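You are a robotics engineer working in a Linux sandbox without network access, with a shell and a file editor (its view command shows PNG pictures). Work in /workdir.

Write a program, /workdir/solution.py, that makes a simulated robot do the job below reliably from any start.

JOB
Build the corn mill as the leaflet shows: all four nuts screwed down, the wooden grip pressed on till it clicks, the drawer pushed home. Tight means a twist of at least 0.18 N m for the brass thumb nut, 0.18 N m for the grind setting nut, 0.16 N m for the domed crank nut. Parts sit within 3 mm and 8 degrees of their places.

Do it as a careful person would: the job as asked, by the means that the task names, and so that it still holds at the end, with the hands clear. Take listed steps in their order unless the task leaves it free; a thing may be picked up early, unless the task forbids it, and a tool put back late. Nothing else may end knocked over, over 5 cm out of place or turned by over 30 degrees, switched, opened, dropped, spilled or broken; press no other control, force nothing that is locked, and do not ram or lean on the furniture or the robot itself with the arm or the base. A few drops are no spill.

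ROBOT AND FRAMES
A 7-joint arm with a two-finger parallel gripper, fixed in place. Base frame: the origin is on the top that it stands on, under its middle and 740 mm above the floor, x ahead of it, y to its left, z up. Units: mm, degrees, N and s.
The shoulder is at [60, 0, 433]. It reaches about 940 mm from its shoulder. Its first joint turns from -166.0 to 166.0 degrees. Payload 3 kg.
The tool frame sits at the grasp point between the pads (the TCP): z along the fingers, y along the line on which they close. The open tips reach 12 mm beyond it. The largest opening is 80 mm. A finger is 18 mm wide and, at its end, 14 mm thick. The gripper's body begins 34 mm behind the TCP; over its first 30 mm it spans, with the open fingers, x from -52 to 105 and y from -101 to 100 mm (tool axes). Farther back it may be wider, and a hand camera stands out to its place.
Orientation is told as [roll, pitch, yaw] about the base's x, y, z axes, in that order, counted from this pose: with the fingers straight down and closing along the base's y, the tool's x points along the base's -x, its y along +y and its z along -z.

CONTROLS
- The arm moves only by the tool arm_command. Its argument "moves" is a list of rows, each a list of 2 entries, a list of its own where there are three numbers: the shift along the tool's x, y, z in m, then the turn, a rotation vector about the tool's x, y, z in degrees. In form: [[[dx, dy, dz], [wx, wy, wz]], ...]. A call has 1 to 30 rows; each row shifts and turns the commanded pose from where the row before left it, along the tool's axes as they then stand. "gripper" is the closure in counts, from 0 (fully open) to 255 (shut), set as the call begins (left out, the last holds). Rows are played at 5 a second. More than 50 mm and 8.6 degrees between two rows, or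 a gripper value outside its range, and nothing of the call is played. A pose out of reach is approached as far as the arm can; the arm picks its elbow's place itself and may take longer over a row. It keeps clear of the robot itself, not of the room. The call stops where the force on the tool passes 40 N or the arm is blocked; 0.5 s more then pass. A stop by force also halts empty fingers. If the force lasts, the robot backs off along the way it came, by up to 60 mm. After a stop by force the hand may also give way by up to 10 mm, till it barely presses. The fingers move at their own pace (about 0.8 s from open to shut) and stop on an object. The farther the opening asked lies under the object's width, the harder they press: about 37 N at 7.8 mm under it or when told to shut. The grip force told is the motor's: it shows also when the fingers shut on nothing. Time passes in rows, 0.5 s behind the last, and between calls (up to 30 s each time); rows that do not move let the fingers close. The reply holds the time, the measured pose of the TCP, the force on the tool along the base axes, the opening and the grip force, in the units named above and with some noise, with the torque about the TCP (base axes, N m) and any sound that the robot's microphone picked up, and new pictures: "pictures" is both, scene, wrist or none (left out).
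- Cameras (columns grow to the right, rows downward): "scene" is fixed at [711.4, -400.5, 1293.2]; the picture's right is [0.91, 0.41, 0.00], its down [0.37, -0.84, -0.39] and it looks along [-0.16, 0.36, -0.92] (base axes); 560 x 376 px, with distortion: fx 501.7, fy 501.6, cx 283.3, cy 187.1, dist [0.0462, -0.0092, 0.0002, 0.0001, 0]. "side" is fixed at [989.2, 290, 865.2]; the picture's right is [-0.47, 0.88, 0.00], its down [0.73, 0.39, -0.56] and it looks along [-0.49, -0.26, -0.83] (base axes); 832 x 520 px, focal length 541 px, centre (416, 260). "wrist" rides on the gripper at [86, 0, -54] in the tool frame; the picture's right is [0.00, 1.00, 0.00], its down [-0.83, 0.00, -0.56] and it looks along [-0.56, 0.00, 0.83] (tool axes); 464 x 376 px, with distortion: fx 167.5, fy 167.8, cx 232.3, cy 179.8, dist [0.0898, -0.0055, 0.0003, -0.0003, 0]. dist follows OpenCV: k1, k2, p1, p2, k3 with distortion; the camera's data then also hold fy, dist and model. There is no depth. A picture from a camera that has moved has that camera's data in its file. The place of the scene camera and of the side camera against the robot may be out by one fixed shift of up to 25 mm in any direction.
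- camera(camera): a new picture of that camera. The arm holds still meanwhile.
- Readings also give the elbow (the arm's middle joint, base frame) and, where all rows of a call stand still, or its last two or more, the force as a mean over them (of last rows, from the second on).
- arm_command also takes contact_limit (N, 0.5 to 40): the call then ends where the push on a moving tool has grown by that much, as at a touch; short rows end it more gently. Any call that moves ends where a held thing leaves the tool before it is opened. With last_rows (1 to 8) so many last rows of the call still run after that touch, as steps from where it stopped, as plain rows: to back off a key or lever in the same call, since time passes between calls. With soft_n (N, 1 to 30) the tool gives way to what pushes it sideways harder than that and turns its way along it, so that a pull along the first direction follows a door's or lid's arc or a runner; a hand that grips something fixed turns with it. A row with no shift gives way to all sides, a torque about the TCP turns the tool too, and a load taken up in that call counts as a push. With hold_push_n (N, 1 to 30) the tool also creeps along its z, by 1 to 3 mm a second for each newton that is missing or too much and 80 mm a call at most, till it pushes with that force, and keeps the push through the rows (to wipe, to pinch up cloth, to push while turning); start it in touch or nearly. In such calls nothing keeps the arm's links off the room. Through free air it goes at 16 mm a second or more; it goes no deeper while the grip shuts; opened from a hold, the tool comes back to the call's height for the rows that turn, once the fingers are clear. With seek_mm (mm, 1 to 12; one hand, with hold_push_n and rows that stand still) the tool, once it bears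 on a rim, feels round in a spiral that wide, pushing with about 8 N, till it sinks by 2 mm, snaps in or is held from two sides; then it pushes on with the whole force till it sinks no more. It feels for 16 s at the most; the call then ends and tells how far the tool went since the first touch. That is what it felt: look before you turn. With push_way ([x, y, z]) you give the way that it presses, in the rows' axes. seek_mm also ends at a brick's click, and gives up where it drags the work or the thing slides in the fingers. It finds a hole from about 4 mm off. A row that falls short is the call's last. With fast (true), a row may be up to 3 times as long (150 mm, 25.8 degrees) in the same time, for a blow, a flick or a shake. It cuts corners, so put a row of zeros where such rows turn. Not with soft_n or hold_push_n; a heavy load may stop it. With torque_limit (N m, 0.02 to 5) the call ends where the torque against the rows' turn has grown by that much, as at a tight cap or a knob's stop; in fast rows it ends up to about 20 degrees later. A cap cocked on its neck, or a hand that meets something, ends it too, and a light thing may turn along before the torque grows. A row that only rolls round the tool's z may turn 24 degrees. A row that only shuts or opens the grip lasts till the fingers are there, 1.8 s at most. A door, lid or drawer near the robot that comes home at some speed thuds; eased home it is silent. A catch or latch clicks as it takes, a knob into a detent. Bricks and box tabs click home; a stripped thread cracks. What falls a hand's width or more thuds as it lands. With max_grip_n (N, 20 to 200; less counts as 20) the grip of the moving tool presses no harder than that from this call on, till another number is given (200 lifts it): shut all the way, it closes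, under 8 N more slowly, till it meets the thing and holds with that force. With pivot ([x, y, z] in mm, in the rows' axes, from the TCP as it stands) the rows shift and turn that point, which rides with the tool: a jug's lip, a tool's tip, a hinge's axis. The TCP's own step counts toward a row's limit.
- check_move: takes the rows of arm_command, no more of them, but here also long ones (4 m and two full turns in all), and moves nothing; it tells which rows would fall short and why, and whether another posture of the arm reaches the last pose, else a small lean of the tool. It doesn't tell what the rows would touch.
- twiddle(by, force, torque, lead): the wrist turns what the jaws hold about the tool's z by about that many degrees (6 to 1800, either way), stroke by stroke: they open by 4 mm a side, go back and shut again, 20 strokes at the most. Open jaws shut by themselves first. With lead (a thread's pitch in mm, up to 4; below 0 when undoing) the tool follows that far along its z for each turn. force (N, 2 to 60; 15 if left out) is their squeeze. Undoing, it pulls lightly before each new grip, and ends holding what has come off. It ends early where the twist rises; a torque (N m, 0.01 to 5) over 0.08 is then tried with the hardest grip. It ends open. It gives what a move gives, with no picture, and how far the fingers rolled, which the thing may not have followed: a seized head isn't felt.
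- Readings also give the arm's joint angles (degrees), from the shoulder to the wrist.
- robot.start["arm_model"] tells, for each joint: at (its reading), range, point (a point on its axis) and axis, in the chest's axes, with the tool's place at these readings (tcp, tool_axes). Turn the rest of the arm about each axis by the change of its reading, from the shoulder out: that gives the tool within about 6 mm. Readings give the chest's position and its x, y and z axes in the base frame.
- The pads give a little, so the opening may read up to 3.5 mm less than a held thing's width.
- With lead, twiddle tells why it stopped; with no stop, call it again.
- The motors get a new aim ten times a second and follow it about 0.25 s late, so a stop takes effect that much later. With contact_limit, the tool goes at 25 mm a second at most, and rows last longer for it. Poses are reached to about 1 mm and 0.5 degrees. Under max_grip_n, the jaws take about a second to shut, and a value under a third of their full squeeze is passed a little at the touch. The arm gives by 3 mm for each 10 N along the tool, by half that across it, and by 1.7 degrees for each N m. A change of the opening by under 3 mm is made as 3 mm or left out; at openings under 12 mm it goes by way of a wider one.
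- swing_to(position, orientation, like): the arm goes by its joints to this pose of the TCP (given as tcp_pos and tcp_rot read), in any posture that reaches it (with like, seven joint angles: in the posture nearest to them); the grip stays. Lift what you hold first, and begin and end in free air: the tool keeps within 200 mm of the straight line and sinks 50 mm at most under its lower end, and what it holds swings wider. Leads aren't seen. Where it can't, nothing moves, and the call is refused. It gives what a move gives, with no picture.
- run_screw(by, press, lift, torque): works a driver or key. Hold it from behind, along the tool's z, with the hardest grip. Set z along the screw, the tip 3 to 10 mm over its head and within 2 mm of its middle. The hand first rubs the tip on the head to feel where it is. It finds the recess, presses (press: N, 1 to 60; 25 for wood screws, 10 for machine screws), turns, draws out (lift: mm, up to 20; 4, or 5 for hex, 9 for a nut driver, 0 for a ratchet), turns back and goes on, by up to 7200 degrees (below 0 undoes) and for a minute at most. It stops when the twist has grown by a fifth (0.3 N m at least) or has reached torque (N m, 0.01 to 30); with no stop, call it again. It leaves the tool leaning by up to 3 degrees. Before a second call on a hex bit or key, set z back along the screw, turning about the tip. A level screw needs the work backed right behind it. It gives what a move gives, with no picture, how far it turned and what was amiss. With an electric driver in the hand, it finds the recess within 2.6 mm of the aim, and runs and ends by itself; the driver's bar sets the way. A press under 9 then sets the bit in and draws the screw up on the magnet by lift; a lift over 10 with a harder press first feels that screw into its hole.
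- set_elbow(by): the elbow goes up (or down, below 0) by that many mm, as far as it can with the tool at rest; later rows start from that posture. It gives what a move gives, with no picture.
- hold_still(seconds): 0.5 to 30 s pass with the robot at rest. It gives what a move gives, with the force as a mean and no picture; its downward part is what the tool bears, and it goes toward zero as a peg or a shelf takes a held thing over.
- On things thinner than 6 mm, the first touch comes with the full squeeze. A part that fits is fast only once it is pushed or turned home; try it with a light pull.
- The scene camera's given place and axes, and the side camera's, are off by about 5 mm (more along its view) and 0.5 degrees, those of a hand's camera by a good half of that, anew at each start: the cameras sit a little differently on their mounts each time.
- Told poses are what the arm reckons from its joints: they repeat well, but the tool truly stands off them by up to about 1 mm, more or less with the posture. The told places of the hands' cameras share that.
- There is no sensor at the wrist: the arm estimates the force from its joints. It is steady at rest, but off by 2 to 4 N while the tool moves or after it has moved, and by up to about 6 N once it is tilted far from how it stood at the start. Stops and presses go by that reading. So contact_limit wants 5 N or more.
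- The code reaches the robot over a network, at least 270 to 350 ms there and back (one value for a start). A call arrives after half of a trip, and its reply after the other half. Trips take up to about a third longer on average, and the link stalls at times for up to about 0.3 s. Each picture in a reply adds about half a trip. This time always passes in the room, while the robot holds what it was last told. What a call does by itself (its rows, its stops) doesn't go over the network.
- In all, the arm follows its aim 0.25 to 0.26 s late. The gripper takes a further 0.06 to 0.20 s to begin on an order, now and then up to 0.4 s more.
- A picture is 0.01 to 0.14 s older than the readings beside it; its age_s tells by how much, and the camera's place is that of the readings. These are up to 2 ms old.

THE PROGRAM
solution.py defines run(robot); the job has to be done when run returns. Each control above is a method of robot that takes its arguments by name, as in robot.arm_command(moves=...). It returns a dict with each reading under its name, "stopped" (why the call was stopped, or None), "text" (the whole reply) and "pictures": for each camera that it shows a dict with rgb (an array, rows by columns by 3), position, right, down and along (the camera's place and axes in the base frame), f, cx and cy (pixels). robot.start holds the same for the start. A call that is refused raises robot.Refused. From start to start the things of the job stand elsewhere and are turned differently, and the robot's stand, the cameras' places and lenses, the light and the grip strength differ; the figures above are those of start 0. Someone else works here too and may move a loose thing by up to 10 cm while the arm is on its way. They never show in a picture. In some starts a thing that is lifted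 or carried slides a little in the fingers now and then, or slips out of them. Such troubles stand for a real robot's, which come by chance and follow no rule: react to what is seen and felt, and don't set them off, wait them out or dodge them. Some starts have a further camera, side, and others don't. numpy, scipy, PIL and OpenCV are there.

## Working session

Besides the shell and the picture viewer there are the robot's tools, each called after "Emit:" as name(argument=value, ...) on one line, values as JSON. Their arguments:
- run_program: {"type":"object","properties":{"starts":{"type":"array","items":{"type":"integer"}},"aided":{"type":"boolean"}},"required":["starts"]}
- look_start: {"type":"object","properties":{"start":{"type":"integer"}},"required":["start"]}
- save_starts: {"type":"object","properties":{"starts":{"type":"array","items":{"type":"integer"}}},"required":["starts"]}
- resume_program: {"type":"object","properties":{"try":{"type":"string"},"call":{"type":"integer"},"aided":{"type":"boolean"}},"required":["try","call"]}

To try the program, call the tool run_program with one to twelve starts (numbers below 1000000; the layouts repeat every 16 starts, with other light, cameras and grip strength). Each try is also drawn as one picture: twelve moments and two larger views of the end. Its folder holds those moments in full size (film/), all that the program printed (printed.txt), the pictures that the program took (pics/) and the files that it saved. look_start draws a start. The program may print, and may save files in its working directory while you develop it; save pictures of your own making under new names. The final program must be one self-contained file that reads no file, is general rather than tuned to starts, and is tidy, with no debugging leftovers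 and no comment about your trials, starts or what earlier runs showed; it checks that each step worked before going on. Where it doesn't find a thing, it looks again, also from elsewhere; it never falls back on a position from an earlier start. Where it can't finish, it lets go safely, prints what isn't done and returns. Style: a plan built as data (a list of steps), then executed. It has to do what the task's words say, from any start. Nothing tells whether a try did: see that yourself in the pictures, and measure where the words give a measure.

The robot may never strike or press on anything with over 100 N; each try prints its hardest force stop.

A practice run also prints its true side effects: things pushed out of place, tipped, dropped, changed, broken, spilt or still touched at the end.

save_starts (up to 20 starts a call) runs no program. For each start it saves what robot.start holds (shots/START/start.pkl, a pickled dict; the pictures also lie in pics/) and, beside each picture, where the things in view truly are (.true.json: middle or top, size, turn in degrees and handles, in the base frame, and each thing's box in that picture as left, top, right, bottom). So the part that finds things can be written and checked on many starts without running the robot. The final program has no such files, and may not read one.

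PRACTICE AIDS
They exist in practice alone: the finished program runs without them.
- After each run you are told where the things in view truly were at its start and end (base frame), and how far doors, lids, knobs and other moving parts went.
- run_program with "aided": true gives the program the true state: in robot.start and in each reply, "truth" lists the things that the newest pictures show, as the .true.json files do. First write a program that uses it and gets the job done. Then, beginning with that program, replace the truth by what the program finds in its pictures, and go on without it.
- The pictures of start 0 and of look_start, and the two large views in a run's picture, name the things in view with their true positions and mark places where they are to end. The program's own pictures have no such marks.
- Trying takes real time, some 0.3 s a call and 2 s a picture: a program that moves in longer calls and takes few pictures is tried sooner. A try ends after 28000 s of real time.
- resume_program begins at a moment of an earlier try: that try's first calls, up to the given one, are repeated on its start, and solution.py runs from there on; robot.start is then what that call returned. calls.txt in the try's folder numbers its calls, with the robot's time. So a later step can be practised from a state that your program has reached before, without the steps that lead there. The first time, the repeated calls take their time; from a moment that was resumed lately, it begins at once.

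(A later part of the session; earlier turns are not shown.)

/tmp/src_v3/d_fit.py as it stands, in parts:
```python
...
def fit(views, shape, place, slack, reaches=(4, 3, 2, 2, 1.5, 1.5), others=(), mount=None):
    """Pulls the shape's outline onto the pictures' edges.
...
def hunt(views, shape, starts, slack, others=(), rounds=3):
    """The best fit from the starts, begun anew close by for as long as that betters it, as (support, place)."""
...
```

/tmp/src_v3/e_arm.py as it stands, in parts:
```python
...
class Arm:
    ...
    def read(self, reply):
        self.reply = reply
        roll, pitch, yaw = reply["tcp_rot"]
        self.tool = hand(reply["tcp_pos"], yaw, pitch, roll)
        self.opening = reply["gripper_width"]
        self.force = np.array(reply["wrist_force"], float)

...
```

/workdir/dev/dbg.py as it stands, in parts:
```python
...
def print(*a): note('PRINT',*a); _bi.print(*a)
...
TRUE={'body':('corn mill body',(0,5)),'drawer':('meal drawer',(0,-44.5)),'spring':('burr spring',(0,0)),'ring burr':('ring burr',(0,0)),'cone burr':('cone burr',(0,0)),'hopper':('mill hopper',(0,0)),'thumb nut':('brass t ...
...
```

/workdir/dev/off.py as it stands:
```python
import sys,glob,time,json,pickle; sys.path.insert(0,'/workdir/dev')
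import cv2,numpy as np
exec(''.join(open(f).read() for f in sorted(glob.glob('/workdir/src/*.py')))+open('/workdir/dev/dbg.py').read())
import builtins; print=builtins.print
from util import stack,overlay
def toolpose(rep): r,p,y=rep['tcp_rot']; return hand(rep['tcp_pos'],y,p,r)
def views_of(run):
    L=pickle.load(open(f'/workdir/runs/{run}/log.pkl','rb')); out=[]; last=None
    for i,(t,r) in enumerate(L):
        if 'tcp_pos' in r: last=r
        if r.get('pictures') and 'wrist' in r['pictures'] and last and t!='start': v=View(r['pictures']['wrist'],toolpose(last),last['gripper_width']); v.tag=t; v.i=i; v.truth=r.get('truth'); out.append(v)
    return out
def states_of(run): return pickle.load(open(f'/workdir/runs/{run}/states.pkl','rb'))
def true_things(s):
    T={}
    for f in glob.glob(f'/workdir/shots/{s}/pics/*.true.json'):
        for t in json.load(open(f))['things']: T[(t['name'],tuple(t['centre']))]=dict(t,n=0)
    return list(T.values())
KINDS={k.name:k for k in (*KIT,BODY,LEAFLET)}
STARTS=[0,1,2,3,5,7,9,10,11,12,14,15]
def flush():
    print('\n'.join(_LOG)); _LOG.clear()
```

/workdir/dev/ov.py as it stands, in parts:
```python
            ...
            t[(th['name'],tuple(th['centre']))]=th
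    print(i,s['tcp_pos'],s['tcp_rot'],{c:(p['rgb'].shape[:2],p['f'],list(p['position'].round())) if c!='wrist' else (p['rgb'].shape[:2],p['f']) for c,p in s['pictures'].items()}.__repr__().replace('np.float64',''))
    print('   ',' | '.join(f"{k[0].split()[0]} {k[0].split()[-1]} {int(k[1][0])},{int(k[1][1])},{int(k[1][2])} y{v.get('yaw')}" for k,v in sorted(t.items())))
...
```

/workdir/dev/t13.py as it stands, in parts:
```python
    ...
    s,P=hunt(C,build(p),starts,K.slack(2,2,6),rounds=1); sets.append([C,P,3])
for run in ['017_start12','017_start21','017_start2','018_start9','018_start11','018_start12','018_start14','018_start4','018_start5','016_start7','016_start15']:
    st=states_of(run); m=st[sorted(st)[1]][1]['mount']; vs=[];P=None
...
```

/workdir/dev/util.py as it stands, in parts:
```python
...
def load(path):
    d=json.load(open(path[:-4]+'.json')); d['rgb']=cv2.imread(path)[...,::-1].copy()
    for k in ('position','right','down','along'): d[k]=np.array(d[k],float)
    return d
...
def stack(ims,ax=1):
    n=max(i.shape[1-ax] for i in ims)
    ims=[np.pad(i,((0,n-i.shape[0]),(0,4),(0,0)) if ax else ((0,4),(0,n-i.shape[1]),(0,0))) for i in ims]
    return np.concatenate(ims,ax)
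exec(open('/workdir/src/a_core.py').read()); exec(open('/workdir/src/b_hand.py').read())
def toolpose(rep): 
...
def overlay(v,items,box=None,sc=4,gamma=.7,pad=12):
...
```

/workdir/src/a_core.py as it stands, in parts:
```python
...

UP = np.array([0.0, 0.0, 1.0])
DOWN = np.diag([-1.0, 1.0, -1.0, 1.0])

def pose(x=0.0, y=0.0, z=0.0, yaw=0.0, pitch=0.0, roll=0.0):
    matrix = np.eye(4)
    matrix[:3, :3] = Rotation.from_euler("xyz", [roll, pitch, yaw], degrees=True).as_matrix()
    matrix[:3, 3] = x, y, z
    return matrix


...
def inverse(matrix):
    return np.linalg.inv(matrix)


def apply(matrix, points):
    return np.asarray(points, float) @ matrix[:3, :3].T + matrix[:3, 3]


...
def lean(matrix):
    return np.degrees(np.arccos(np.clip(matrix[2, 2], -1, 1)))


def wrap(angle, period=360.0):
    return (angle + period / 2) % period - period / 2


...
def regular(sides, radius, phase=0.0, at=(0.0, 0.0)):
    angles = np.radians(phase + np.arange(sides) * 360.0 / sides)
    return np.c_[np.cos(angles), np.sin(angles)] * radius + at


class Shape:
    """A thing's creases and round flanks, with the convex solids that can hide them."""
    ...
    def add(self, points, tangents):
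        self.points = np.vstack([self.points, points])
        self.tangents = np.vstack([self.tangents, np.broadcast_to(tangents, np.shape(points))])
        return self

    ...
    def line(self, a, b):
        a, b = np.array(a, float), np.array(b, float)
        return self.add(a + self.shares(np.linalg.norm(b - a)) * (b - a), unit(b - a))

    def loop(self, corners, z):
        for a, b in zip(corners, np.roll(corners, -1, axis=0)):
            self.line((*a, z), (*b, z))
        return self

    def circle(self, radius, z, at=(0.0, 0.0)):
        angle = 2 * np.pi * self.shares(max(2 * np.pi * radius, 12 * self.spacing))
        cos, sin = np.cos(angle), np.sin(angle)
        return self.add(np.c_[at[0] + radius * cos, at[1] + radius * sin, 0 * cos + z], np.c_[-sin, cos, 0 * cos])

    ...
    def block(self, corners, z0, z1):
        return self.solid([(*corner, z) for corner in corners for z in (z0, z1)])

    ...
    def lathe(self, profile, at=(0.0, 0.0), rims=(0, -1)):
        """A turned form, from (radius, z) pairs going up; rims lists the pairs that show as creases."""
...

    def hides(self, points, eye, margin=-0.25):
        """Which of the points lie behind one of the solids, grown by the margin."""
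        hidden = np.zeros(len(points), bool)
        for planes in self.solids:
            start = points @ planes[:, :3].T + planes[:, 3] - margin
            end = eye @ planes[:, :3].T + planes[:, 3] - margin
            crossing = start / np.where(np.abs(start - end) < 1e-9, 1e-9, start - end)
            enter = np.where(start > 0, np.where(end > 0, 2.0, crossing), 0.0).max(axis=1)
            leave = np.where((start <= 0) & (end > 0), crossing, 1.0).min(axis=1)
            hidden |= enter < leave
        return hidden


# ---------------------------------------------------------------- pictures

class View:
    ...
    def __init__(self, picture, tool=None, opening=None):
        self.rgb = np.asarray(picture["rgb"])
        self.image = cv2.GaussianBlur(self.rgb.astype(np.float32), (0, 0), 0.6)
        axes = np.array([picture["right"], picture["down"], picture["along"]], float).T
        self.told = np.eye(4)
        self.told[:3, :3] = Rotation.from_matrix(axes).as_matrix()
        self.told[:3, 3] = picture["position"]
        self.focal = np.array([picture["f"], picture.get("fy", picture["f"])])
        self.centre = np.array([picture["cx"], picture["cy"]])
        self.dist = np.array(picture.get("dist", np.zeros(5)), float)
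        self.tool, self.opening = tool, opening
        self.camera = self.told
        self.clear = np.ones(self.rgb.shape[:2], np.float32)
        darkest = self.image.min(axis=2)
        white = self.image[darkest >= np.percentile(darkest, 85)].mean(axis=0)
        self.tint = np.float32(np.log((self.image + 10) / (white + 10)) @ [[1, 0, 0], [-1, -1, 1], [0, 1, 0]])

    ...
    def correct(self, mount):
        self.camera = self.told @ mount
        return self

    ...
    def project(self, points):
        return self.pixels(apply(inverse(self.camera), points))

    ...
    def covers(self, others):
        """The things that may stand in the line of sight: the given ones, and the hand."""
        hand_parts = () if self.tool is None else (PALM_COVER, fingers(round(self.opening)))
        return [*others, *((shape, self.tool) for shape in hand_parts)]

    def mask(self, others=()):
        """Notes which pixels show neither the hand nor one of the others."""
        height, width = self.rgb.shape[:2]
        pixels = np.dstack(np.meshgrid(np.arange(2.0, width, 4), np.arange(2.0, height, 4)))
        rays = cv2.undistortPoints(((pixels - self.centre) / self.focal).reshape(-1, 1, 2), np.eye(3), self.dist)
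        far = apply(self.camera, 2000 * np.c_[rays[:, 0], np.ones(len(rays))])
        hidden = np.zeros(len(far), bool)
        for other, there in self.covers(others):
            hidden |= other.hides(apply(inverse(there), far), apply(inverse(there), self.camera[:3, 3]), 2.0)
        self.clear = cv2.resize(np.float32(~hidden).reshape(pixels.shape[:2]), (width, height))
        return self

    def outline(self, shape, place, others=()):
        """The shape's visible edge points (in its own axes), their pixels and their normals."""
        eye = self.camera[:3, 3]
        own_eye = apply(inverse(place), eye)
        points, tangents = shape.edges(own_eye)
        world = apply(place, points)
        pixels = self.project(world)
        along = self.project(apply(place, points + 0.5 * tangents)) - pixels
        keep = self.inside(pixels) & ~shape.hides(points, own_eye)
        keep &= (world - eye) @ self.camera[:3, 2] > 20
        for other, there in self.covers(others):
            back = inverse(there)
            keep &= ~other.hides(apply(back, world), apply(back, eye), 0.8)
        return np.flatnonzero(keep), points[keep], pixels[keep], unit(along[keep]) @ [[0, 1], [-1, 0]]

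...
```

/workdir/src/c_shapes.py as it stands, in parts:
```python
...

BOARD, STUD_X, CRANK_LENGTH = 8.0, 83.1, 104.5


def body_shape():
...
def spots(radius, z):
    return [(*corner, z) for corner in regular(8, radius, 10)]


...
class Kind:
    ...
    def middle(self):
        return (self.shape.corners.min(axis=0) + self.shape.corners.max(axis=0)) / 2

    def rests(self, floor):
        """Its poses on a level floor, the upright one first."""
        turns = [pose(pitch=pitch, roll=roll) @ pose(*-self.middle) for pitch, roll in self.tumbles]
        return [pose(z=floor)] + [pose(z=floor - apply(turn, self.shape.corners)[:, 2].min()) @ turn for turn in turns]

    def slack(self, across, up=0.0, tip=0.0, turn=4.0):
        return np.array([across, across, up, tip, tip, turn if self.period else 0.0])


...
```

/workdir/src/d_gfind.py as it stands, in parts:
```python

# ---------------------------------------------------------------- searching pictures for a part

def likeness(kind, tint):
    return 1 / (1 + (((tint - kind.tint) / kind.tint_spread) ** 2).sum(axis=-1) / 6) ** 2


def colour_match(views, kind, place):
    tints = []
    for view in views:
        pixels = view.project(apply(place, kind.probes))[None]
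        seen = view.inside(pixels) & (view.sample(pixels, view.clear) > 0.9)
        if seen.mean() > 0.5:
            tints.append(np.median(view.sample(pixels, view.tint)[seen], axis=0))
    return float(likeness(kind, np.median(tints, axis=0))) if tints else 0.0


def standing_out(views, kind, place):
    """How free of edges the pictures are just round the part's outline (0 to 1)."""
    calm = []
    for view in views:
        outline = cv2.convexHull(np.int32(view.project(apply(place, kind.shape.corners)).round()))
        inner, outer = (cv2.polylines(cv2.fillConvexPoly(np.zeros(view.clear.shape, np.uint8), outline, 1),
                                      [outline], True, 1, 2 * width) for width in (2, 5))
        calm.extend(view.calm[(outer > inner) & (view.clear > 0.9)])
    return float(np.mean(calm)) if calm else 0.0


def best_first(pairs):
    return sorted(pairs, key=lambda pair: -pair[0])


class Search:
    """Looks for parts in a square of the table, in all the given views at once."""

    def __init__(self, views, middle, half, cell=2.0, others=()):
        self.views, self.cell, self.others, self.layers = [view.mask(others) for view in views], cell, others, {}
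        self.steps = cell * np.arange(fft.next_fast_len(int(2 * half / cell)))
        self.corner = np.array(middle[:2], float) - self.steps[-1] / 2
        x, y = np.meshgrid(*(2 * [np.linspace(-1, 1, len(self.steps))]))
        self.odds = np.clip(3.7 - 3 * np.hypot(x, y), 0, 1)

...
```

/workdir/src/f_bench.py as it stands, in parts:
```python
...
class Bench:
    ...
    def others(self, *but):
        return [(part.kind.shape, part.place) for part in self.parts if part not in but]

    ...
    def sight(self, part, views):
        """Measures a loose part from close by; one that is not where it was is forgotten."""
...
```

```bash
cd /workdir && python3 - <<'E'
p='src/a_core.py'; s=open(p).read()
a=s.index('    def hides(self'); b=s.index('# ---------------------------------------------------------------- pictures')
s=s[:a]+'''    def cuts(self, points, eye, margin):
        """The share of each point's way to the eye that lies behind the solids, grown by the margin."""
        share = np.zeros(len(points))
        for planes in self.solids:
            start = points @ planes[:, :3].T + planes[:, 3] - margin
            end = eye @ planes[:, :3].T + planes[:, 3] - margin
            crossing = start / np.where(np.abs(start - end) < 1e-9, 1e-9, start - end)
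            enter = np.where(start > 0, np.where(end > 0, 2.0, crossing), 0.0).max(axis=1)
            leave = np.where((start <= 0) & (end > 0), crossing, 1.0).min(axis=1)
            share = np.maximum(share, leave * (enter < leave))
        return share

    def hides(self, points, eye, margin=-0.25):
        return self.cuts(points, eye, margin) > 0


'''+s[b:]
s=s.replace('''        self.clear = np.ones(self.rgb.shape[:2], np.float32)
''','''        self.depth = np.full(self.rgb.shape[:2], FAR)
''')
s=s.replace('''UP = np.array([0.0, 0.0, 1.0])
''','''FAR = 2000.0
UP = np.array([0.0, 0.0, 1.0])
''')
a=s.index('    def mask(self'); b=s.index('    def outline(self')
s=s[:a]+'''    def mask(self, others=()):
        """Notes how deep each pixel sees before it meets the hand or one of the others."""
        height, width = self.rgb.shape[:2]
        pixels = np.dstack(np.meshgrid(np.arange(2.0, width, 4), np.arange(2.0, height, 4)))
        rays = cv2.undistortPoints(((pixels - self.centre) / self.focal).reshape(-1, 1, 2), np.eye(3), self.dist)
        far = apply(self.camera, FAR * np.c_[rays[:, 0], np.ones(len(rays))])
        cut = np.zeros(len(far))
        for other, there in self.covers(others):
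            back = inverse(there)
            cut = np.maximum(cut, other.cuts(apply(back, far), apply(back, self.camera[:3, 3]), 2.0))
        cut = cv2.resize(cut.reshape(pixels.shape[:2]), (width, height), interpolation=cv2.INTER_NEAREST)
        self.depth = FAR * (1 - cv2.dilate(cut, np.ones((5, 5))))
        return self

    def sees(self, points):
        """The points' pixels, and which of them are in plain sight."""
        local = apply(inverse(self.camera), points)
        pixels = self.pixels(local)
        inside = self.inside(pixels)
        column, row = np.moveaxis(pixels * inside[..., None], -1, 0).astype(int)
        return pixels, inside & (local[..., 2] > 30) & (local[..., 2] < self.depth[row, column] + 6)

    def distance(self, place):
        return np.linalg.norm(self.camera[:3, 3] - place[:3, 3])

'''+s[b:]
open(p,'w').write(s)

open('src/d_gfind.py','w').write('''

# ---------------------------------------------------------------- searching pictures for a part

def likeness(kind, tint):
    return 1 / (1 + (((tint - kind.tint) / kind.tint_spread) ** 2).sum(axis=-1) / 6) ** 2


def colour_match(views, kind, place):
    tints = []
    for view in views:
        pixels, seen = view.sees(apply(place, [kind.probes]))
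        if seen.mean() > 0.5:
            tints.append(np.median(view.sample(pixels, view.tint)[seen], axis=0))
    return float(likeness(kind, np.median(tints, axis=0))) if tints else 0.0


def standing_out(views, kind, place):
    """How free of edges the pictures are just round the part's outline (0 to 1)."""
    calm = []
    for view in views:
        local = apply(inverse(view.camera) @ place, kind.shape.corners)
        outline = cv2.convexHull(np.int32(view.pixels(local).round()))
        inner, outer = (cv2.polylines(cv2.fillConvexPoly(np.zeros(view.depth.shape, np.uint8), outline, 1),
                                      [outline], True, 1, width) for width in (4, 10))
        calm.extend(view.calm[(outer > inner) & (view.depth > local[:, 2].min())])
    return float(np.mean(calm)) if calm else 0.0


def best_first(pairs):
    return sorted(pairs, key=lambda pair: -pair[0])


class Search:
    """Looks for parts in a square of the table, in all the given views at once."""

    def __init__(self, views, middle, half, cell=2.0, others=()):
        self.views, self.cell, self.others, self.layers = [view.mask(others) for view in views], cell, others, {}
        self.steps = cell * np.arange(fft.next_fast_len(int(2 * half / cell)))
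        self.corner = np.array(middle[:2], float) - self.steps[-1] / 2
        x, y = np.meshgrid(*(2 * [np.linspace(-1, 1, len(self.steps))]))
        self.odds = np.clip(3.7 - 3 * np.hypot(x, y), 0, 1)
        relief = np.zeros(self.odds.shape)
        for shape, place in others:
            points = apply(place, shape.cloud)
            np.maximum.at(relief, self.cell_of(points), points[:, 2])
        self.relief = cv2.dilate(relief, np.ones((2 * int(6 / cell) + 1,) * 2))

    def cell_of(self, points):
        cells = np.round((points[..., :2] - self.corner) / self.cell).astype(int)
        return tuple(np.clip(cells, 0, len(self.steps) - 1).T[::-1])

    def layer(self, height):
        """The views laid onto a level plane: the edges' doubled angles (as a spectrum), and the tints."""
        if height not in self.layers:
            x, y = np.meshgrid(self.corner[0] + self.steps, self.corner[1] + self.steps)
            grid = np.dstack([x, y, 0 * x + height])
            edges, tints, weights = 0j * x, 0 * grid, 0 * x + 1e-9
            for view in self.views:
                local, (pixels, seen) = apply(inverse(view.camera), grid), view.sees(grid)
                fineness = np.minimum(view.focal[0] / np.maximum(local[..., 2], 1), 1.0)
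                steepness = np.clip((view.camera[2, 3] - height) / np.linalg.norm(local, axis=2), 0, 1)
                weight = seen * (fineness * steepness) ** 2
                flat = view.sample(pixels, np.log(view.image + 25))
                slope = cv2.Sobel(flat, -1, 1, 0) + 1j * cv2.Sobel(flat, -1, 0, 1)
                edges += weight * (slope ** 2).sum(axis=2) / ((np.abs(slope) ** 2).sum(axis=2) + 0.36)
                tints += weight[..., None] * view.sample(pixels, view.tint)
                weights += weight
            self.layers[height] = fft.fft2(np.complex64(edges / (weights + 0.03))), tints / weights[..., None]
        return self.layers[height]

    def pattern(self, places, values):
        image = np.zeros((len(self.steps),) * 2, np.complex64)
        cells = places / self.cell
        np.add.at(image, (np.round(cells.imag).astype(int), np.round(cells.real).astype(int)), values)
        return np.conj(fft.fft2(image))

    def guesses(self, kind, rest, count):
        """Where the outline and the colour of a part that rests that way match best from above, as (score, place)."""
        eye = apply(inverse(rest), FAR * UP)
        points, tangents = kind.shape.edges(eye)
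        keep = (np.abs(tangents @ rest[2, :3]) < 0.5) & ~kind.shape.hides(points, eye, -1.0)
        points, tangents, probes = apply(rest, points[keep]), tangents[keep] @ rest[:3, :3].T, apply(rest, kind.probes)
        places, normals, levels = points[:, :2] @ (1, 1j), tangents[:, :2] @ (1j, -1), 8 * np.round(points[:, 2] / 8)
        colours = fft.fft2(np.float32(likeness(kind, self.layer(8 * np.round(probes[:, 2].mean() / 8))[1])))
        odds = self.odds * (np.abs(self.relief - kind.foot(rest)) < 19)
        period = kind.period if abs(rest[2, 2]) > 0.99 else 360
        yaws = np.arange(0, period or 1, np.degrees(min(2.5 * self.cell / np.abs(places).max(), 0.4)))
        scores = []
        for turn in np.exp(1j * np.radians(yaws)):
            spectrum = colours * self.pattern(probes[:, :2] @ (1, 1j) * turn, 0.4 / len(probes))
            for level in np.unique(levels):
                mine = levels == level
                spectrum += self.layer(level)[0] * self.pattern(places[mine] * turn,
                                                                (normals[mine] * turn) ** 2 / len(places))
            scores.append(cv2.GaussianBlur(fft.ifft2(spectrum).real, (0, 0), 0.7) * odds)
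        scores, apart = np.array(scores), int(12 / self.cell)
        for _ in range(count):
            index, row, column = np.unravel_index(scores.argmax(), scores.shape)
            if scores.max() > 0:
                yield scores.max(), pose(*self.corner + self.steps[[column, row]], 0, yaws[index]) @ rest
            alike = np.abs(wrap(yaws - yaws[index], period or 360)) < 40
            scores[alike, max(row - apart, 0):row + apart + 1, max(column - apart, 0):column + apart + 1] = -1

    def weigh(self, kind, place, slack):
        """Fits a guess to the nearest views that show it; returns its merit and its place."""
        views = [view for view in self.views if colour_match([view], kind, place) > 0]
        views = sorted(views, key=lambda view: view.distance(place))[:4]
        if not views:
            return 0.0, place
        scale = max(1.0, views[0].focal[0] / views[0].distance(place))
        place, support, _ = fit(views, kind.shape, place, slack, np.array([4, 3, 2, 1.5]) * scale, self.others)
        looks = (0.3 + 0.7 * colour_match(views, kind, place)) * standing_out(views, kind, place)
        witnesses = (len(views) / min(len(self.views), 4)) ** 0.3
        return support * looks * witnesses * self.odds[self.cell_of(place[:3, 3])], place

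    def find(self, kind, count):
        """(merit, place) pairs for a part that stands as it was laid out, the best first."""
        guesses = self.guesses(kind, pose(z=kind.laid_out), count)
        return best_first(self.weigh(kind, place, kind.slack(6)) for _, place in guesses)

    def find_stray(self, kind, count):
        """(merit, place) pairs for a part that may lie in any way, on the table or on the mill."""
        guesses = [guess for floor in FLOORS for rest in kind.rests(floor) for guess in self.guesses(kind, rest, count)]
        return best_first(self.weigh(kind, place, kind.slack(5, 5, 8)) for _, place in best_first(guesses)[:4 * count])
''')
p='src/c_shapes.py'; s=open(p).read()
s=s.replace('''    def rests(self, floor):''','''    def foot(self, place):
        return apply(place, self.shape.corners)[:, 2].min()

    def rests(self, floor):''')
s=s.replace("[pose(z=floor - apply(turn, self.shape.corners)[:, 2].min()) @ turn for turn in turns]","[pose(z=floor - self.foot(turn)) @ turn for turn in turns]")
s=s.replace('''BOARD, STUD_X, CRANK_LENGTH = 8.0, 83.1, 104.5
''','''BOARD, STUD_X, CRANK_LENGTH = 8.0, 83.1, 104.5
FLOORS = (4.0, 82.0, 109.0)  # about the heights of the table and its boards, the mill's plate and the hopper's wings
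''')
open(p,'w').write(s)
E
cd dev && cat > t16.py <<'E'
# stray search on the drop samples
exec(open('/workdir/dev/off.py').read())
DR=pickle.load(open('drops018.pkl','rb')); CACHE={}
def sample(i):
    d=DR[i]; run=f"018_start{d['s']}"
    if run not in CACHE: CACHE.clear(); CACHE[run]=({v.i:v for v in views_of(run)},states_of(run))
    V,S=CACHE[run]; st=S[d['k']][1]
    for v in V.values(): v.correct(st['mount'])
    return d,KINDS[d['name']],[V[j] for j in d['R']],[V[j] for j in d['C']],[(KINDS[n].shape,p) for n,p,f in st['parts']]
def mid(k,P): return apply(P,k.middle)
if __name__=='__main__':
  for i in eval(sys.argv[1]):
    d,k,R,C,oth=sample(i); t=time.time()
    S=Search(R,R[0].tool[:2,3],280,2.0,oth); F=S.find_stray(k,8); spots=[]
    for m,P in F:
        if all(np.linalg.norm(mid(k,P)-mid(k,Q))>25 for _,Q in spots): spots.append((m,P))
    hit=[(r,round(m,2),round(lean(P)),(mid(k,P)-d['L'][-1][0]).round().tolist()) for r,(m,P) in enumerate(spots) if np.linalg.norm((mid(k,P)-d['L'][-1][0])[:2])<25]
    fal=[(round(m,2),mid(k,P).round().astype(int).tolist()) for m,P in spots if all(np.linalg.norm((mid(k,P)-l[0])[:2])>25 for l in d['L'])][:1]
    print(i,k.name,'z',d['L'][-1][0][2],'tilt',d['L'][-1][1],hit[:1],'F',fal,f'{time.time()-t:.0f}s',flush=True)
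E
(python3 t16.py "range(0,22)" > /tmp/a.txt 2>&1 & python3 t16.py "range(22,47)" >/tmp/b.txt 2>&1; wait; cat /tmp/a.txt /tmp/b.txt | sed 's/np.float64//g; s/\.0\b//g')
```

```text
0 drawer z 31 tilt 0 [(0, (0.44), 0, [0, -10, -2])] F [((0.2), [854, 31, 32])] 4s
1 spring z 16 tilt 0 [(0, (0.65), 7, [1, -0, 1])] F [((0.25), [477, -258, 90])] 2s
2 ring burr z 34 tilt 90 [(0, (0.34), 90, [1, 1, -1])] F [((0.23), [773, -150, 32])] 3s
3 cone burr z 118 tilt 10 [] F [((0.25), [418, -267, 98])] 3s
4 hopper z 35 tilt 4 [(0, (0.57), 4, [0, -0, -2])] F [((0.17), [778, -85, 26])] 4s
5 drawer z 28 tilt 6 [(0, (0.37), 6, [2, -9, -0])] F [((0.12), [605, 37, 105])] 4s
6 spring z 8 tilt 180 [(4, (0.17), 2, [0, 1, 4])] F [((0.22), [468, -264, 90])] 2s
7 ring burr z 20 tilt 0 [(0, (0.48), 178, [0, 0, -1])] F [((0.17), [703, -76, 133])] 3s
8 cone burr z 21 tilt 99 [(0, (0.39), 101, [-2, -0, -3])] F [((0.26), [779, 22, 18])] 3s
9 hopper z 69 tilt 22 [(1, (0.1), 3, [13, 6, -41])] F [((0.16), [832, -102, 26])] 4s
10 spring z 88 tilt 90 [(3, (0.24), 86, [2, 0, 3])] F [((0.27), [60, -547, 87])] 2s
11 ring burr z 104 tilt 26 [(3, (0.23), 9, [2, 1, -7])] F [((0.34), [68, -294, 13])] 3s
12 cone burr z 111 tilt 22 [(8, (0.11), 3, [-16, 13, 24])] F [((0.19), [76, -569, 121])] 3s
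13 crank z 22 tilt 0 [(0, (0.45), 7, [1, -1, -1])] F [((0.31), [184, -257, 25])] 7s
14 wooden grip z 27 tilt 0 [(0, (0.35), 6, [1, 0, 3])] F [((0.19), [293, -455, 93])] 2s
15 spring z 100 tilt 0 [(5, (0.18), 3, [1, -2, -11])] F [((0.29), [71, -553, 88])] 2s
16 cone burr z 21 tilt 99 [(0, (0.42), 100, [1, 2, -4])] F [((0.23), [145, -357, 16])] 3s
17 crank z 12 tilt 92 [(0, (0.39), 89, [0, -1, -0])] F [((0.34), [178, -553, 96])] 7s
18 wooden grip z 19 tilt 0 [(4, (0.16), 3, [-0, 0, 4])] F [((0.19), [367, -536, 18])] 2s
19 thumb nut z 21 tilt 90 [(0, (0.52), 87, [-2, 3, -3])] F [((0.13), [495, -61, 96])] 2s
20 grind nut z 117 tilt 180 [(0, (0.39), 2, [-1, -1, -5])] F [((0.13), [400, 28, 22])] 3s
21 crank z 22 tilt 0 [(0, (0.48), 1, [1, -1, -2])] F [((0.29), [435, -52, 19])] 7s
22 domed nut z 122 tilt 138 [(0, (0.38), 85, [1, -1, -2])] F [((0.25), [503, -301, 93])] 2s
23 wooden grip z 27 tilt 0 [(0, (0.35), 7, [-2, -2, -1])] F [((0.24), [692, -195, 17])] 1s
24 thumb nut z 16 tilt 0 [(1, (0.17), 3, [-1, -3, -2])] F [((0.15), [490, 3, 7])] 2s
25 thumb nut z 8 tilt 0 [(0, (0.33), 3, [-0, -0, 0])] F [((0.14), [647, -207, 95])] 2s
26 grind nut z 16 tilt 0 [(0, (0.57), 16, [-0, 1, -2])] F [((0.13), [427, -377, 128])] 3s
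27 crank z 14 tilt 0 [(0, (0.45), 4, [0, 0, -1])] F [((0.25), [632, -188, 82])] 6s
28 domed nut z 20 tilt 90 [(0, (0.56), 163, [1, 1, -3])] F [((0.28), [532, -332, 96])] 2s
29 wooden grip z 27 tilt 0 [(0, (0.28), 5, [-1, 1, 1])] F [((0.2), [513, -58, 95])] 2s
30 thumb nut z 119 tilt 3 [] F [((0.14), [773, -110, 14])] 2s
31 thumb nut z 16 tilt 0 [(0, (0.5), 5, [1, 1, -1])] F [((0.13), [-30, -537, 13])] 2s
32 grind nut z 16 tilt 0 [(0, (0.47), 3, [1, -0, 0])] F [((0.13), [164, -537, 101])] 3s
33 crank z 32 tilt 0 [(0, (0.56), 5, [-0, -1, -2])] F [((0.17), [286, -455, 91])] 7s
34 domed nut z 20 tilt 90 [(0, (0.32), 157, [0, -3, -2])] F [((0.27), [96, -608, 121])] 2s
35 wooden grip z 27 tilt 0 [(0, (0.44), 6, [1, -1, 4])] F [((0.24), [274, -641, 17])] 2s
36 thumb nut z 16 tilt 0 [(0, (0.63), 2, [-0, -0, -0])] F [((0.15), [239, -266, 20])] 2s
37 grind nut z 13 tilt 18 [(0, (0.4), 9, [-0, 0, -2])] F [((0.11), [533, -169, 98])] 3s
38 crank z 22 tilt 0 [(0, (0.37), 3, [-2, -1, -2])] F [((0.23), [417, -30, 15])] 6s
39 domed nut z 12 tilt 153 [(2, (0.22), 96, [-2, -0, 2])] F [((0.23), [728, -254, 91])] 2s
40 wooden grip z 27 tilt 0 [(0, (0.4), 62, [1, -2, 2])] F [((0.17), [326, -337, 17])] 2s
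41 thumb nut z 88 tilt 0 [(1, (0.26), 86, [3, -5, 26])] F [((0.09), [538, 9, 11])] 2s
42 spring z 88 tilt 0 [(0, (0.3), 6, [-1, 0, 5])] F [((0.29), [416, -233, 7])] 2s
43 ring burr z 92 tilt 0 [(0, (0.47), 3, [0, 0, -1])] F [((0.26), [828, -275, 30])] 3s
44 cone burr z 28 tilt 60 [(0, (0.3), 102, [-12, -0, -12])] F [((0.2), [403, -376, 92])] 3s
45 crank z 19 tilt 6 [(0, (0.36), 4, [-0, 1, -1])] F [((0.19), [541, -270, 90])] 6s
46 wooden grip z 13 tilt 76 [(0, (0.18), 75, [-1, -2, 6])] F [((0.17), [699, -106, 19])] 2s
```

```bash
cd /workdir/dev && cat > t17.py <<'E'
# close examination on the drop samples
__name__='x'; exec(open('/workdir/dev/t16.py').read())
ims=[]; res={}
for i in eval(sys.argv[1]):
    d,k,R,C,oth=sample(i); t=time.time(); c=np.array(d['L'][0][0])
    S=Search(C,c[:2]+(4,-5),45+np.linalg.norm(k.shape.corners,axis=1).max(),1.5,oth)
    rests=[r for f in FLOORS if -25<c[2]-f<70 for r in k.rests(f)+[pose(z=f-k.foot(T))@T for T in [pose(pitch=p)@pose(*-k.middle) for p in (25,55)]]]
    G=best_first(g for r in rests for g in S.guesses(k,r,3))
    W=best_first(S.weigh(k,P,k.slack(5,5,12)) for _,P in G)
    H=best_first(hunt(C,k.shape,[P],k.slack(3,3,10,6),oth,2) for _,P in W[:4])
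    m,P=H[0]; res[i]=H
    print(i,k.name,'tilt',d['L'][0][1],[(round(m,2),round(lean(P))) for m,P in H],(mid(k,P)-c).round().astype(int).tolist(),'col',round(colour_match(C,k,P),2),round(standing_out(C,k,P),2),f'{time.time()-t:.0f}s',flush=True)
pickle.dump(res,open(sys.argv[2],'wb'))
E
(python3 t17.py "range(0,22)" /tmp/a.pkl > /tmp/a.txt 2>&1 & python3 t17.py "range(22,47)" /tmp/b.pkl >/tmp/b.txt 2>&1; wait; cat /tmp/a.txt /tmp/b.txt | sed 's/np.float64//g; s/\.0\b//g; s/, /,/g')
```

```text
0 drawer tilt 0 [(0.63,0),(0.56,1),(0.25,23),(0.24,54)] [0,-10,-1] col 0.53 0.84 9s
1 spring tilt 0 [(0.8,26),(0.72,9),(0.65,40),(0.63,62)] [-1,-2,-3] col 0.96 0.61 3s
2 ring burr tilt 90 [(0.75,90),(0.71,90),(0.31,57),(0.25,30)] [0,0,-1] col 0.88 0.74 5s
3 cone burr tilt 10 [(0.56,13),(0.45,13),(0.38,28),(0.33,60)] [-1,-1,0] col 0.71 0.54 4s
4 hopper tilt 4 [(0.75,4),(0.58,4),(0.26,25),(0.25,1)] [0,-1,0] col 0.76 0.76 9s
5 drawer tilt 6 [(0.58,5),(0.45,4),(0.33,1),(0.26,26)] [2,-9,0] col 0.84 0.75 9s
6 spring tilt 180 [(0.9,20),(0.89,23),(0.89,21),(0.88,22)] [1,-1,3] col 0.97 0.59 3s
7 ring burr tilt 0 [(0.77,179),(0.57,3),(0.56,3),(0.33,21)] [0,0,-2] col 0.93 0.74 5s
8 cone burr tilt 99 [(0.61,100),(0.3,90),(0.25,20),(0.23,25)] [0,-1,-2] col 0.63 0.56 3s
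9 hopper tilt 22 [(0.55,21),(0.21,26),(0.19,54),(0.16,1)] [0,2,0] col 0.63 0.7 10s
10 spring tilt 90 [(0.68,87),(0.66,12),(0.65,93),(0.57,65)] [0,1,1] col 0.87 0.57 3s
11 ring burr tilt 26 [(0.76,26),(0.75,26),(0.75,26),(0.5,20)] [0,0,-1] col 0.87 0.62 6s
12 cone burr tilt 22 [(0.63,22),(0.39,31),(0.35,57),(0.26,94)] [0,0,0] col 0.17 0.58 4s
13 crank tilt 0 [(0.68,3),(0.5,21),(0.46,23),(0.34,30)] [1,1,-1] col 0.57 0.72 9s
14 wooden grip tilt 0 [(0.5,19),(0.5,21),(0.45,4),(0.43,21)] [1,3,2] col 0.95 0.71 3s
15 spring tilt 0 [(0.75,20),(0.75,22),(0.72,17),(0.71,24)] [2,-4,-4] col 0.53 0.45 3s
16 cone burr tilt 99 [(0.74,99),(0.49,67),(0.39,10),(0.33,102)] [1,0,-2] col 0.98 0.6 3s
17 crank tilt 92 [(0.68,89),(0.57,90),(0.36,25),(0.36,25)] [-1,-1,0] col 0.43 0.78 8s
18 wooden grip tilt 0 [(0.56,5),(0.55,24),(0.52,31),(0.5,26)] [-1,1,4] col 0.81 0.51 2s
19 thumb nut tilt 90 [(0.62,94),(0.55,29),(0.54,7),(0.53,62)] [1,-1,1] col 0.67 0.6 3s
20 grind nut tilt 180 [(0.66,1),(0.65,1),(0.65,1),(0.62,179)] [0,-1,-6] col 0.65 0.64 4s
21 crank tilt 0 [(0.8,6),(0.77,10),(0.58,8),(0.44,41)] [1,-2,-3] col 0.8 0.74 8s
22 domed nut tilt 138 [(0.87,40),(0.81,27),(0.8,138),(0.68,71)] [-1,0,0] col 0.78 0.55 4s
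23 wooden grip tilt 0 [(0.58,27),(0.56,38),(0.56,28),(0.54,23)] [-4,0,2] col 0.53 0.65 3s
24 thumb nut tilt 90 [(0.82,2),(0.81,2),(0.8,2),(0.59,19)] [29,-23,-6] col 0.93 0.4 2s
25 thumb nut tilt 0 [(0.83,14),(0.82,13),(0.81,3),(0.8,0)] [2,-1,0] col 0.91 0.44 3s
26 grind nut tilt 0 [(0.68,1),(0.67,0),(0.67,1),(0.67,0)] [0,0,-2] col 0.91 0.58 3s
27 crank tilt 0 [(0.73,1),(0.49,3),(0.37,8),(0.35,71)] [0,0,-2] col 0.66 0.83 10s
28 domed nut tilt 90 [(0.74,60),(0.72,31),(0.69,21),(0.67,95)] [0,0,-2] col 0.9 0.68 3s
29 wooden grip tilt 0 [(0.63,22),(0.59,22),(0.58,21),(0.31,85)] [2,0,2] col 0.69 0.62 3s
30 thumb nut tilt 0 [(0.85,2),(0.84,16),(0.84,2),(0.84,15)] [0,0,-1] col 0.76 0.58 3s
31 thumb nut tilt 0 [(0.88,3),(0.87,3),(0.87,2),(0.87,3)] [0,0,0] col 0.73 0.55 3s
32 grind nut tilt 0 [(0.77,1),(0.76,1),(0.75,1),(0.75,1)] [0,0,-1] col 0.98 0.5 3s
33 crank tilt 0 [(0.79,0),(0.52,3),(0.46,5),(0.41,24)] [0,0,-2] col 0.63 0.7 10s
34 domed nut tilt 90 [(0.74,28),(0.73,90),(0.68,20),(0.68,166)] [5,5,-10] col 0.96 0.48 4s
35 wooden grip tilt 0 [(0.56,51),(0.54,12),(0.53,3),(0.52,12)] [3,-3,5] col 0.98 0.6 3s
36 thumb nut tilt 0 [(0.87,2),(0.87,2),(0.87,2),(0.86,2)] [0,0,0] col 0.74 0.54 2s
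37 grind nut tilt 18 [(0.51,16),(0.5,15),(0.5,18),(0.46,15)] [1,0,-1] col 0.61 0.51 4s
38 crank tilt 0 [(0.78,0),(0.51,1),(0.41,2),(0.36,23)] [-1,-1,-2] col 0.75 0.73 9s
39 domed nut tilt 153 [(0.67,151),(0.67,24),(0.52,95),(0.49,33)] [-1,-1,-2] col 0.24 0.71 3s
40 wooden grip tilt 0 [(0.6,24),(0.6,25),(0.56,6),(0.32,75)] [-2,2,3] col 0.93 0.78 3s
41 thumb nut tilt 0 [(0.7,3),(0.69,3),(0.69,3),(0.69,2)] [-1,-1,-1] col 0.84 0.53 2s
42 spring tilt 0 [(0.71,8),(0.69,8),(0.66,11),(0.66,32)] [1,0,0] col 0.82 0.67 3s
43 ring burr tilt 0 [(0.7,179),(0.64,4),(0.57,8),(0.36,28)] [0,1,-2] col 0.23 0.65 5s
44 cone burr tilt 60 [(0.72,63),(0.69,59),(0.23,104),(0.21,103)] [-1,0,1] col 0.85 0.55 3s
45 crank tilt 6 [(0.66,8),(0.46,9),(0.37,10),(0.33,23)] [0,0,-2] col 0.66 0.76 6s
46 wooden grip tilt 76 [(0.51,75),(0.49,73),(0.33,28),(0.26,84)] [-1,0,2] col 0.72 0.64 3s
```

```bash
cd /workdir/dev && cat > t18.py <<'E'
__name__='x'; exec(open('/workdir/dev/t16.py').read())
cols=[]; N=int(sys.argv[2]) if len(sys.argv)>2 else 8
for i in eval(sys.argv[1]):
    d,k,R,C,oth=sample(i); c=np.array(d['L'][0][0]); ims=[]
    for v in C:
        r=int(1.35*np.linalg.norm(k.shape.corners-k.middle,axis=1).max()*v.focal[0]/apply(inverse(v.camera),c)[2])*2
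        im=cv2.getRectSubPix(v.rgb[...,::-1].copy(),(r,r),tuple(map(float,v.project(c))))[::-1,::-1]; im=cv2.resize(im,(170,170),interpolation=cv2.INTER_CUBIC); im=(255*(im/255.)**.75).astype(np.uint8).copy()
        cv2.putText(im,f"{i} t{d['L'][0][1]}",(2,12),0,.45,(255,255,0),1); ims.append(im)
    cols.append(stack(ims,0))
cv2.imwrite('t.png',stack([stack(cols[i:i+N]) for i in range(0,len(cols),N)],0))
E
python3 t18.py "[1,6,10,15,2,7,43,20,26,14,23,46,22,28,34,39]"
```

```text
(no output)
```

View /workdir/dev/t.png

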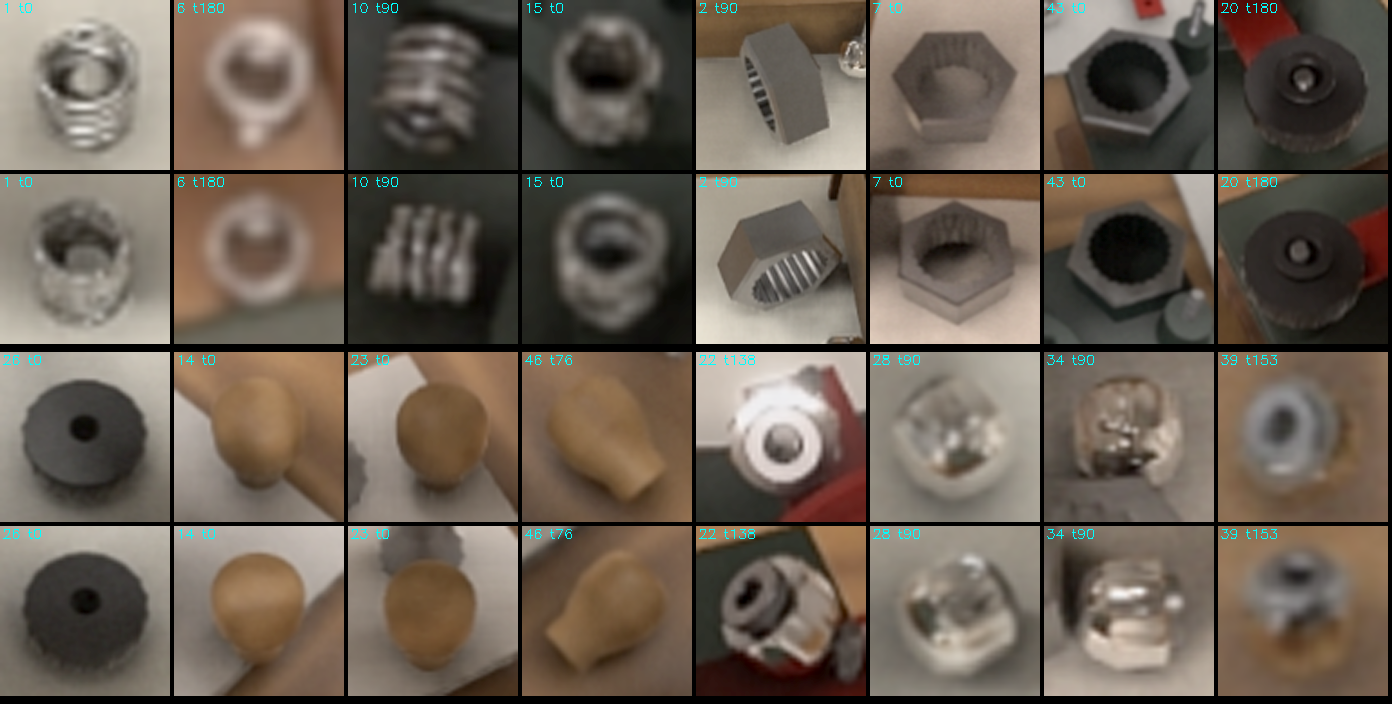

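```bash
cd /workdir/dev && cat t13.py | head -40; cat > t19.py <<'E'
__name__='x'; exec(open('/workdir/dev/t16.py').read())
ims=[]
for t in true_things(0):
    if t['name'] in [v[0] for v in TRUE.values()]: print(t['name'],t['size'])
def crop(v,c,R,lab):
    r=int(R*v.focal[0]/apply(inverse(v.camera),c)[2])*2
    im=cv2.getRectSubPix(v.rgb[...,::-1].copy(),(r,r),tuple(map(float,v.project(c))))[::-1,::-1]; im=cv2.resize(im,(200,200),interpolation=cv2.INTER_CUBIC); im=(255*(im/255.)**.75).astype(np.uint8).copy()
    cv2.putText(im,lab,(2,12),0,.45,(255,255,0),1); return im
for run in ['018_start9','018_start11','018_start12','018_start14','018_start4','018_start3','018_start0','018_start1']:
    S=states_of(run); st=S[min(k for k in S if k>0)][1]; n=0
    for v in views_of(run):
        v.correct(st['mount'])
        for t in v.truth or []:
            c=np.array(t['centre']); D=np.linalg.norm(v.camera[:3,3]-c)
            if v.inside(v.project(c),30) and n<3 and ('domed' in t['name'] and D<135 or 'ring b' in t['name'] and t['tilt']>170 and D<230): n+=1; ims.append(crop(v,c,20 if 'dom' in t['name'] else 42,f"{run[9:]} #{v.i} t{t['tilt']} y{t['yaw']:.0f}"))
cv2.imwrite('t.png',stack([stack(ims[i:i+7]) for i in range(0,len(ims),7)],0))
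E
python3 t19.py
```

```text
exec(open('/workdir/dev/off.py').read())
from scipy.optimize import minimize
name=sys.argv[1]; K=KINDS[name]; TN=TRUE[name][0]
def build(p):
    if name=='domed nut': return Shape(1.5).lathe([(p[0],0),(p[0],p[1])],rims=(0,)).circle(3.1,0).lathe([(p[2],p[1]),(p[2],p[3])],rims=(0,)).ball(p[4],p[5])
    return Shape(1.5).lathe([(p[0],0),(p[0],p[1])],rims=(0,)).circle(p[4],0).lathe([(p[2],p[1]),(p[2],p[3])]).circle(p[4],p[3])
p={'thumb nut':[6.2,5.5,12.3,16.2,3.1],'grind nut':[9,4,20.3,15.2,5],'domed nut':[6.5,3.5,11.5,14,10,12.5]}[name]
sets=[]
for it in pickle.load(open('/workdir/dev/drops018.pkl','rb')):
    if it['name']!=name or it['L'][0][1]<30 or len(it['L'])>1: continue
    run=f"018_start{it['s']}"; m=states_of(run)[it['k']][1]['mount']; C=[v.correct(m) for v in views_of(run) if v.i in it['C']]; c,tilt=it['L'][0][:2]
    starts=[pose(*c,y)@pose(pitch=tilt)@pose(*-K.middle) for y in range(0,360,20)]
    s,P=hunt(C,build(p),starts,K.slack(2,2,6),rounds=1); sets.append([C,P,3])
for run in ['017_start12','017_start21','017_start2','018_start9','018_start11','018_start12','018_start14','018_start4','018_start5','016_start7','016_start15']:
    st=states_of(run); m=st[sorted(st)[1]][1]['mount']; vs=[];P=None
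    for v in views_of(run):
        for t in v.truth or []:
            if t['name']==TN and not t['tilt'] and t['foot_top_z'][0]==8 and 25<np.linalg.norm(v.tool[:3,3]-t['centre'])<90 and np.linalg.norm(v.tool[:2,3]-t['centre'][:2])<25:
                Q=pose(*t['centre'][:2],8)
                if P is None or np.allclose(P,Q): P=Q; vs.append(v.correct(m))
    if vs: sets.append([vs[:2],hunt(vs[:2],build(p),[P],K.slack(2,.5),rounds=1)[1],1])
def ev(sh,upd=False):
    S=[]
    for e in sets:
        P,s,_=fit(e[0],sh,e[1],K.slack(1.5,1.5,4) if e[2]>1 else K.slack(1.5,.3),(2,1.5,1.5)); S.append(s)
        if upd: e[1]=P
    return np.average(S,weights=[e[2] for e in sets]),S
print('old',np.round(ev(K.shape)[1],2))
for step in (.8,.8,.4):
    best=ev(build(p),True)[0]
    for i in range(len(p)):
        for sg in (1,-1):
            q=list(p); q[i]+=sg*step; e=ev(build(q))[0]
            if e>best+.003: best,p=e,q; break
    print(round(best,3),np.round(p,1))
sh=build(p); print(np.round(ev(sh,True)[1],2)); ims=[]
for C,P,_ in sets:
    for v in C[-2 if _>1 else -1:]:
        im=overlay(v,[(sh,P)],sc=6,pad=4); k=160/max(im.shape[:2]); ims.append(cv2.resize(im,None,fx=k,fy=k,interpolation=cv2.INTER_AREA)[::-1,::-1])
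cv2.imwrite(f'/tmp/{name[:3]}.png',stack(ims[:12]))
corn mill body [200.0, 160.0, 192.0]
meal drawer [100.0, 144.0, 46.0]
burr spring [18.0, 18.0, 16.0]
ring burr [52.0, 60.0, 24.0]
cone burr [35.0, 33.0, 54.0]
mill hopper [192.0, 92.0, 42.0]
mill crank [129.0, 26.0, 28.0]
brass thumb nut [26.0, 26.0, 16.0]
brass thumb nut [26.0, 26.0, 16.0]
grind setting nut [42.0, 42.0, 15.0]
domed crank nut [24.0, 24.0, 22.0]
wooden crank grip [28.0, 28.0, 38.0]
```

View /workdir/dev/t.png

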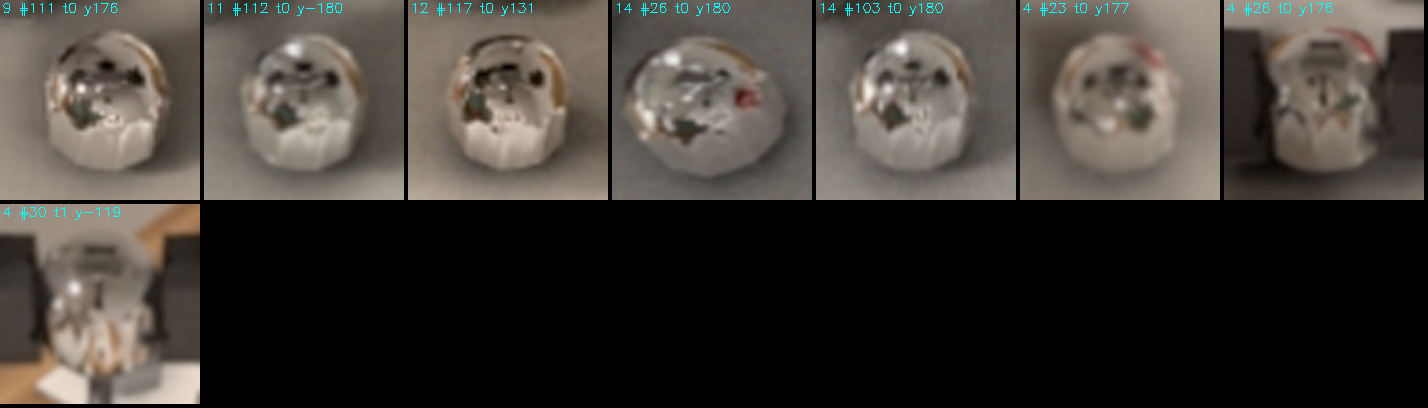

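```bash
cd /workdir/dev && cat > t20.py <<'E'
__name__='x'; exec(open('/workdir/dev/t16.py').read())
name=sys.argv[1]; K=KINDS[name]; TN=TRUE[name][0]
def build(p):
    if name=='spring': return Shape(1.5).lathe([(p[0],p[1]),(p[0],16-p[1])]).circle(p[2],p[1]).circle(p[2],16-p[1])
    if name=='wooden grip': return Shape(1.5).lathe([(p[0],0),(p[1],7),(p[2],15),(p[3],22),(p[4],28),(p[5],33),(p[6],36.5),(p[7],38.3)],rims=(0,))
    s=Shape(2.0)
    for z in (p[2],24-p[2]): s.loop(regular(6,p[0],30),z)
    s.circle(p[3],p[2]).circle(p[4],24-p[2])
    for c in regular(6,p[1],30): s.line((*c,1),(*c,23))
    return s.block(regular(6,p[0],30),p[2],24-p[2])
p={'spring':[8.6,.6,6],'wooden grip':[8,8.5,12,14,14,12,8,3],'ring burr':[29.6,30,.4,19.8,19.8]}[name]
sets=[]
for i,d in enumerate(DR):
    if d['name']!=name: continue
    d,k,R,C,oth=sample(i); c,tilt=d['L'][0][:2]; tilt%=180
    starts=[pose(*c,y)@pose(pitch=tilt)@pose(*-K.middle) for y in (range(0,360,20) if tilt else range(0,60,15) if K.period else [0])]
    s,P=hunt(C,build(p),starts,K.slack(1.5,.5,4*(tilt>0)),rounds=1); sets.append([C,P,1+(tilt>0)])
for run in ['018_start0','018_start1','018_start2','018_start3','018_start15','018_start9','018_start11','018_start12']:
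    st=states_of(run); m=st[sorted(st)[1]][1]['mount']; vs=[];P=None
    for v in views_of(run):
        for t in v.truth or []:
            if t['name']==TN and not t['tilt'] and t['foot_top_z'][0]==8 and 25<np.linalg.norm(v.tool[:3,3]-t['centre'])<95 and v.tag.startswith('drop'):
                Q=pose(*t['centre'][:2],8,t['yaw'])
                if P is None or np.allclose(P,Q): P=Q; vs.append(v.correct(m))
    if vs: sets.append([vs[:2],hunt(vs[:2],build(p),[P],K.slack(2,.3),rounds=1)[1],1])
def ev(sh,upd=False):
    S=[]
    for e in sets:
        P,s,_=fit(e[0],sh,e[1],K.slack(1.5,1,3) if e[2]>1 else K.slack(1.5,.15),(2,1.5,1.5)); S.append(s)
        if upd: e[1]=P
    return np.average(S,weights=[e[2] for e in sets]),S
print('old',np.round(ev(K.shape)[1],2))
for step in (.8,.8,.4,.4):
    best=ev(build(p),step>.5)[0]
    for i in range(len(p)):
        for sg in (1,-1):
            q=list(p); q[i]+=sg*step; e=ev(build(q))[0]
            if e>best+.002: best,p=e,q; break
print(name,round(best,3),np.round(p,1))
sh=build(p); print(np.round(ev(sh,True)[1],2)); ims=[]
for C,P,_ in sets:
    for v in C[-2 if _>1 else -1:]:
        im=overlay(v,[(sh,P)],sc=6,pad=4); k=150/max(im.shape[:2]); ims.append(cv2.resize(im,None,fx=k,fy=k,interpolation=cv2.INTER_AREA)[::-1,::-1])
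cv2.imwrite(f'/tmp/{name[:3]}.png',stack(ims[:3]+ims[-7:]))
E
(python3 t20.py spring & python3 t20.py "wooden grip"; wait; python3 t20.py "ring burr"); python3 -c "
import cv2,sys; sys.path.insert(0,'.'); from util import stack
cv2.imwrite('t.png',stack([cv2.imread(f'/tmp/{n}.png') for n in ('spr','woo','rin')],0))"
```

```text
old [0.67 0.76 0.66 0.65 0.6  0.68 0.74 0.54 0.76 0.71 0.69 0.75 0.68]
spring 0.717 [8.6 2.6 5.6]
[0.7  0.87 0.67 0.79 0.73 0.72 0.7  0.59 0.7  0.71 0.69 0.79 0.73]
old [0.41 0.49 0.35 0.36 0.49 0.46 0.5  0.56 0.59 0.6  0.35 0.36 0.44]
wooden grip 0.714 [ 9.2 10.1 12.4 14.4 14.4 14.   8.   3.8]
[0.65 0.7  0.67 0.73 0.88 0.87 0.56 0.95 0.89 0.78 0.41 0.53 0.83]
old [0.74 0.51 0.75 0.58 0.74 0.56 0.79 0.74 0.7  0.77 0.82 0.8 ]
ring burr 0.703 [30.4 29.2  1.2 19.8 19.8]
[0.68 0.63 0.79 0.74 0.89 0.59 0.92 0.86 0.6  0.56 0.55 0.54]
```

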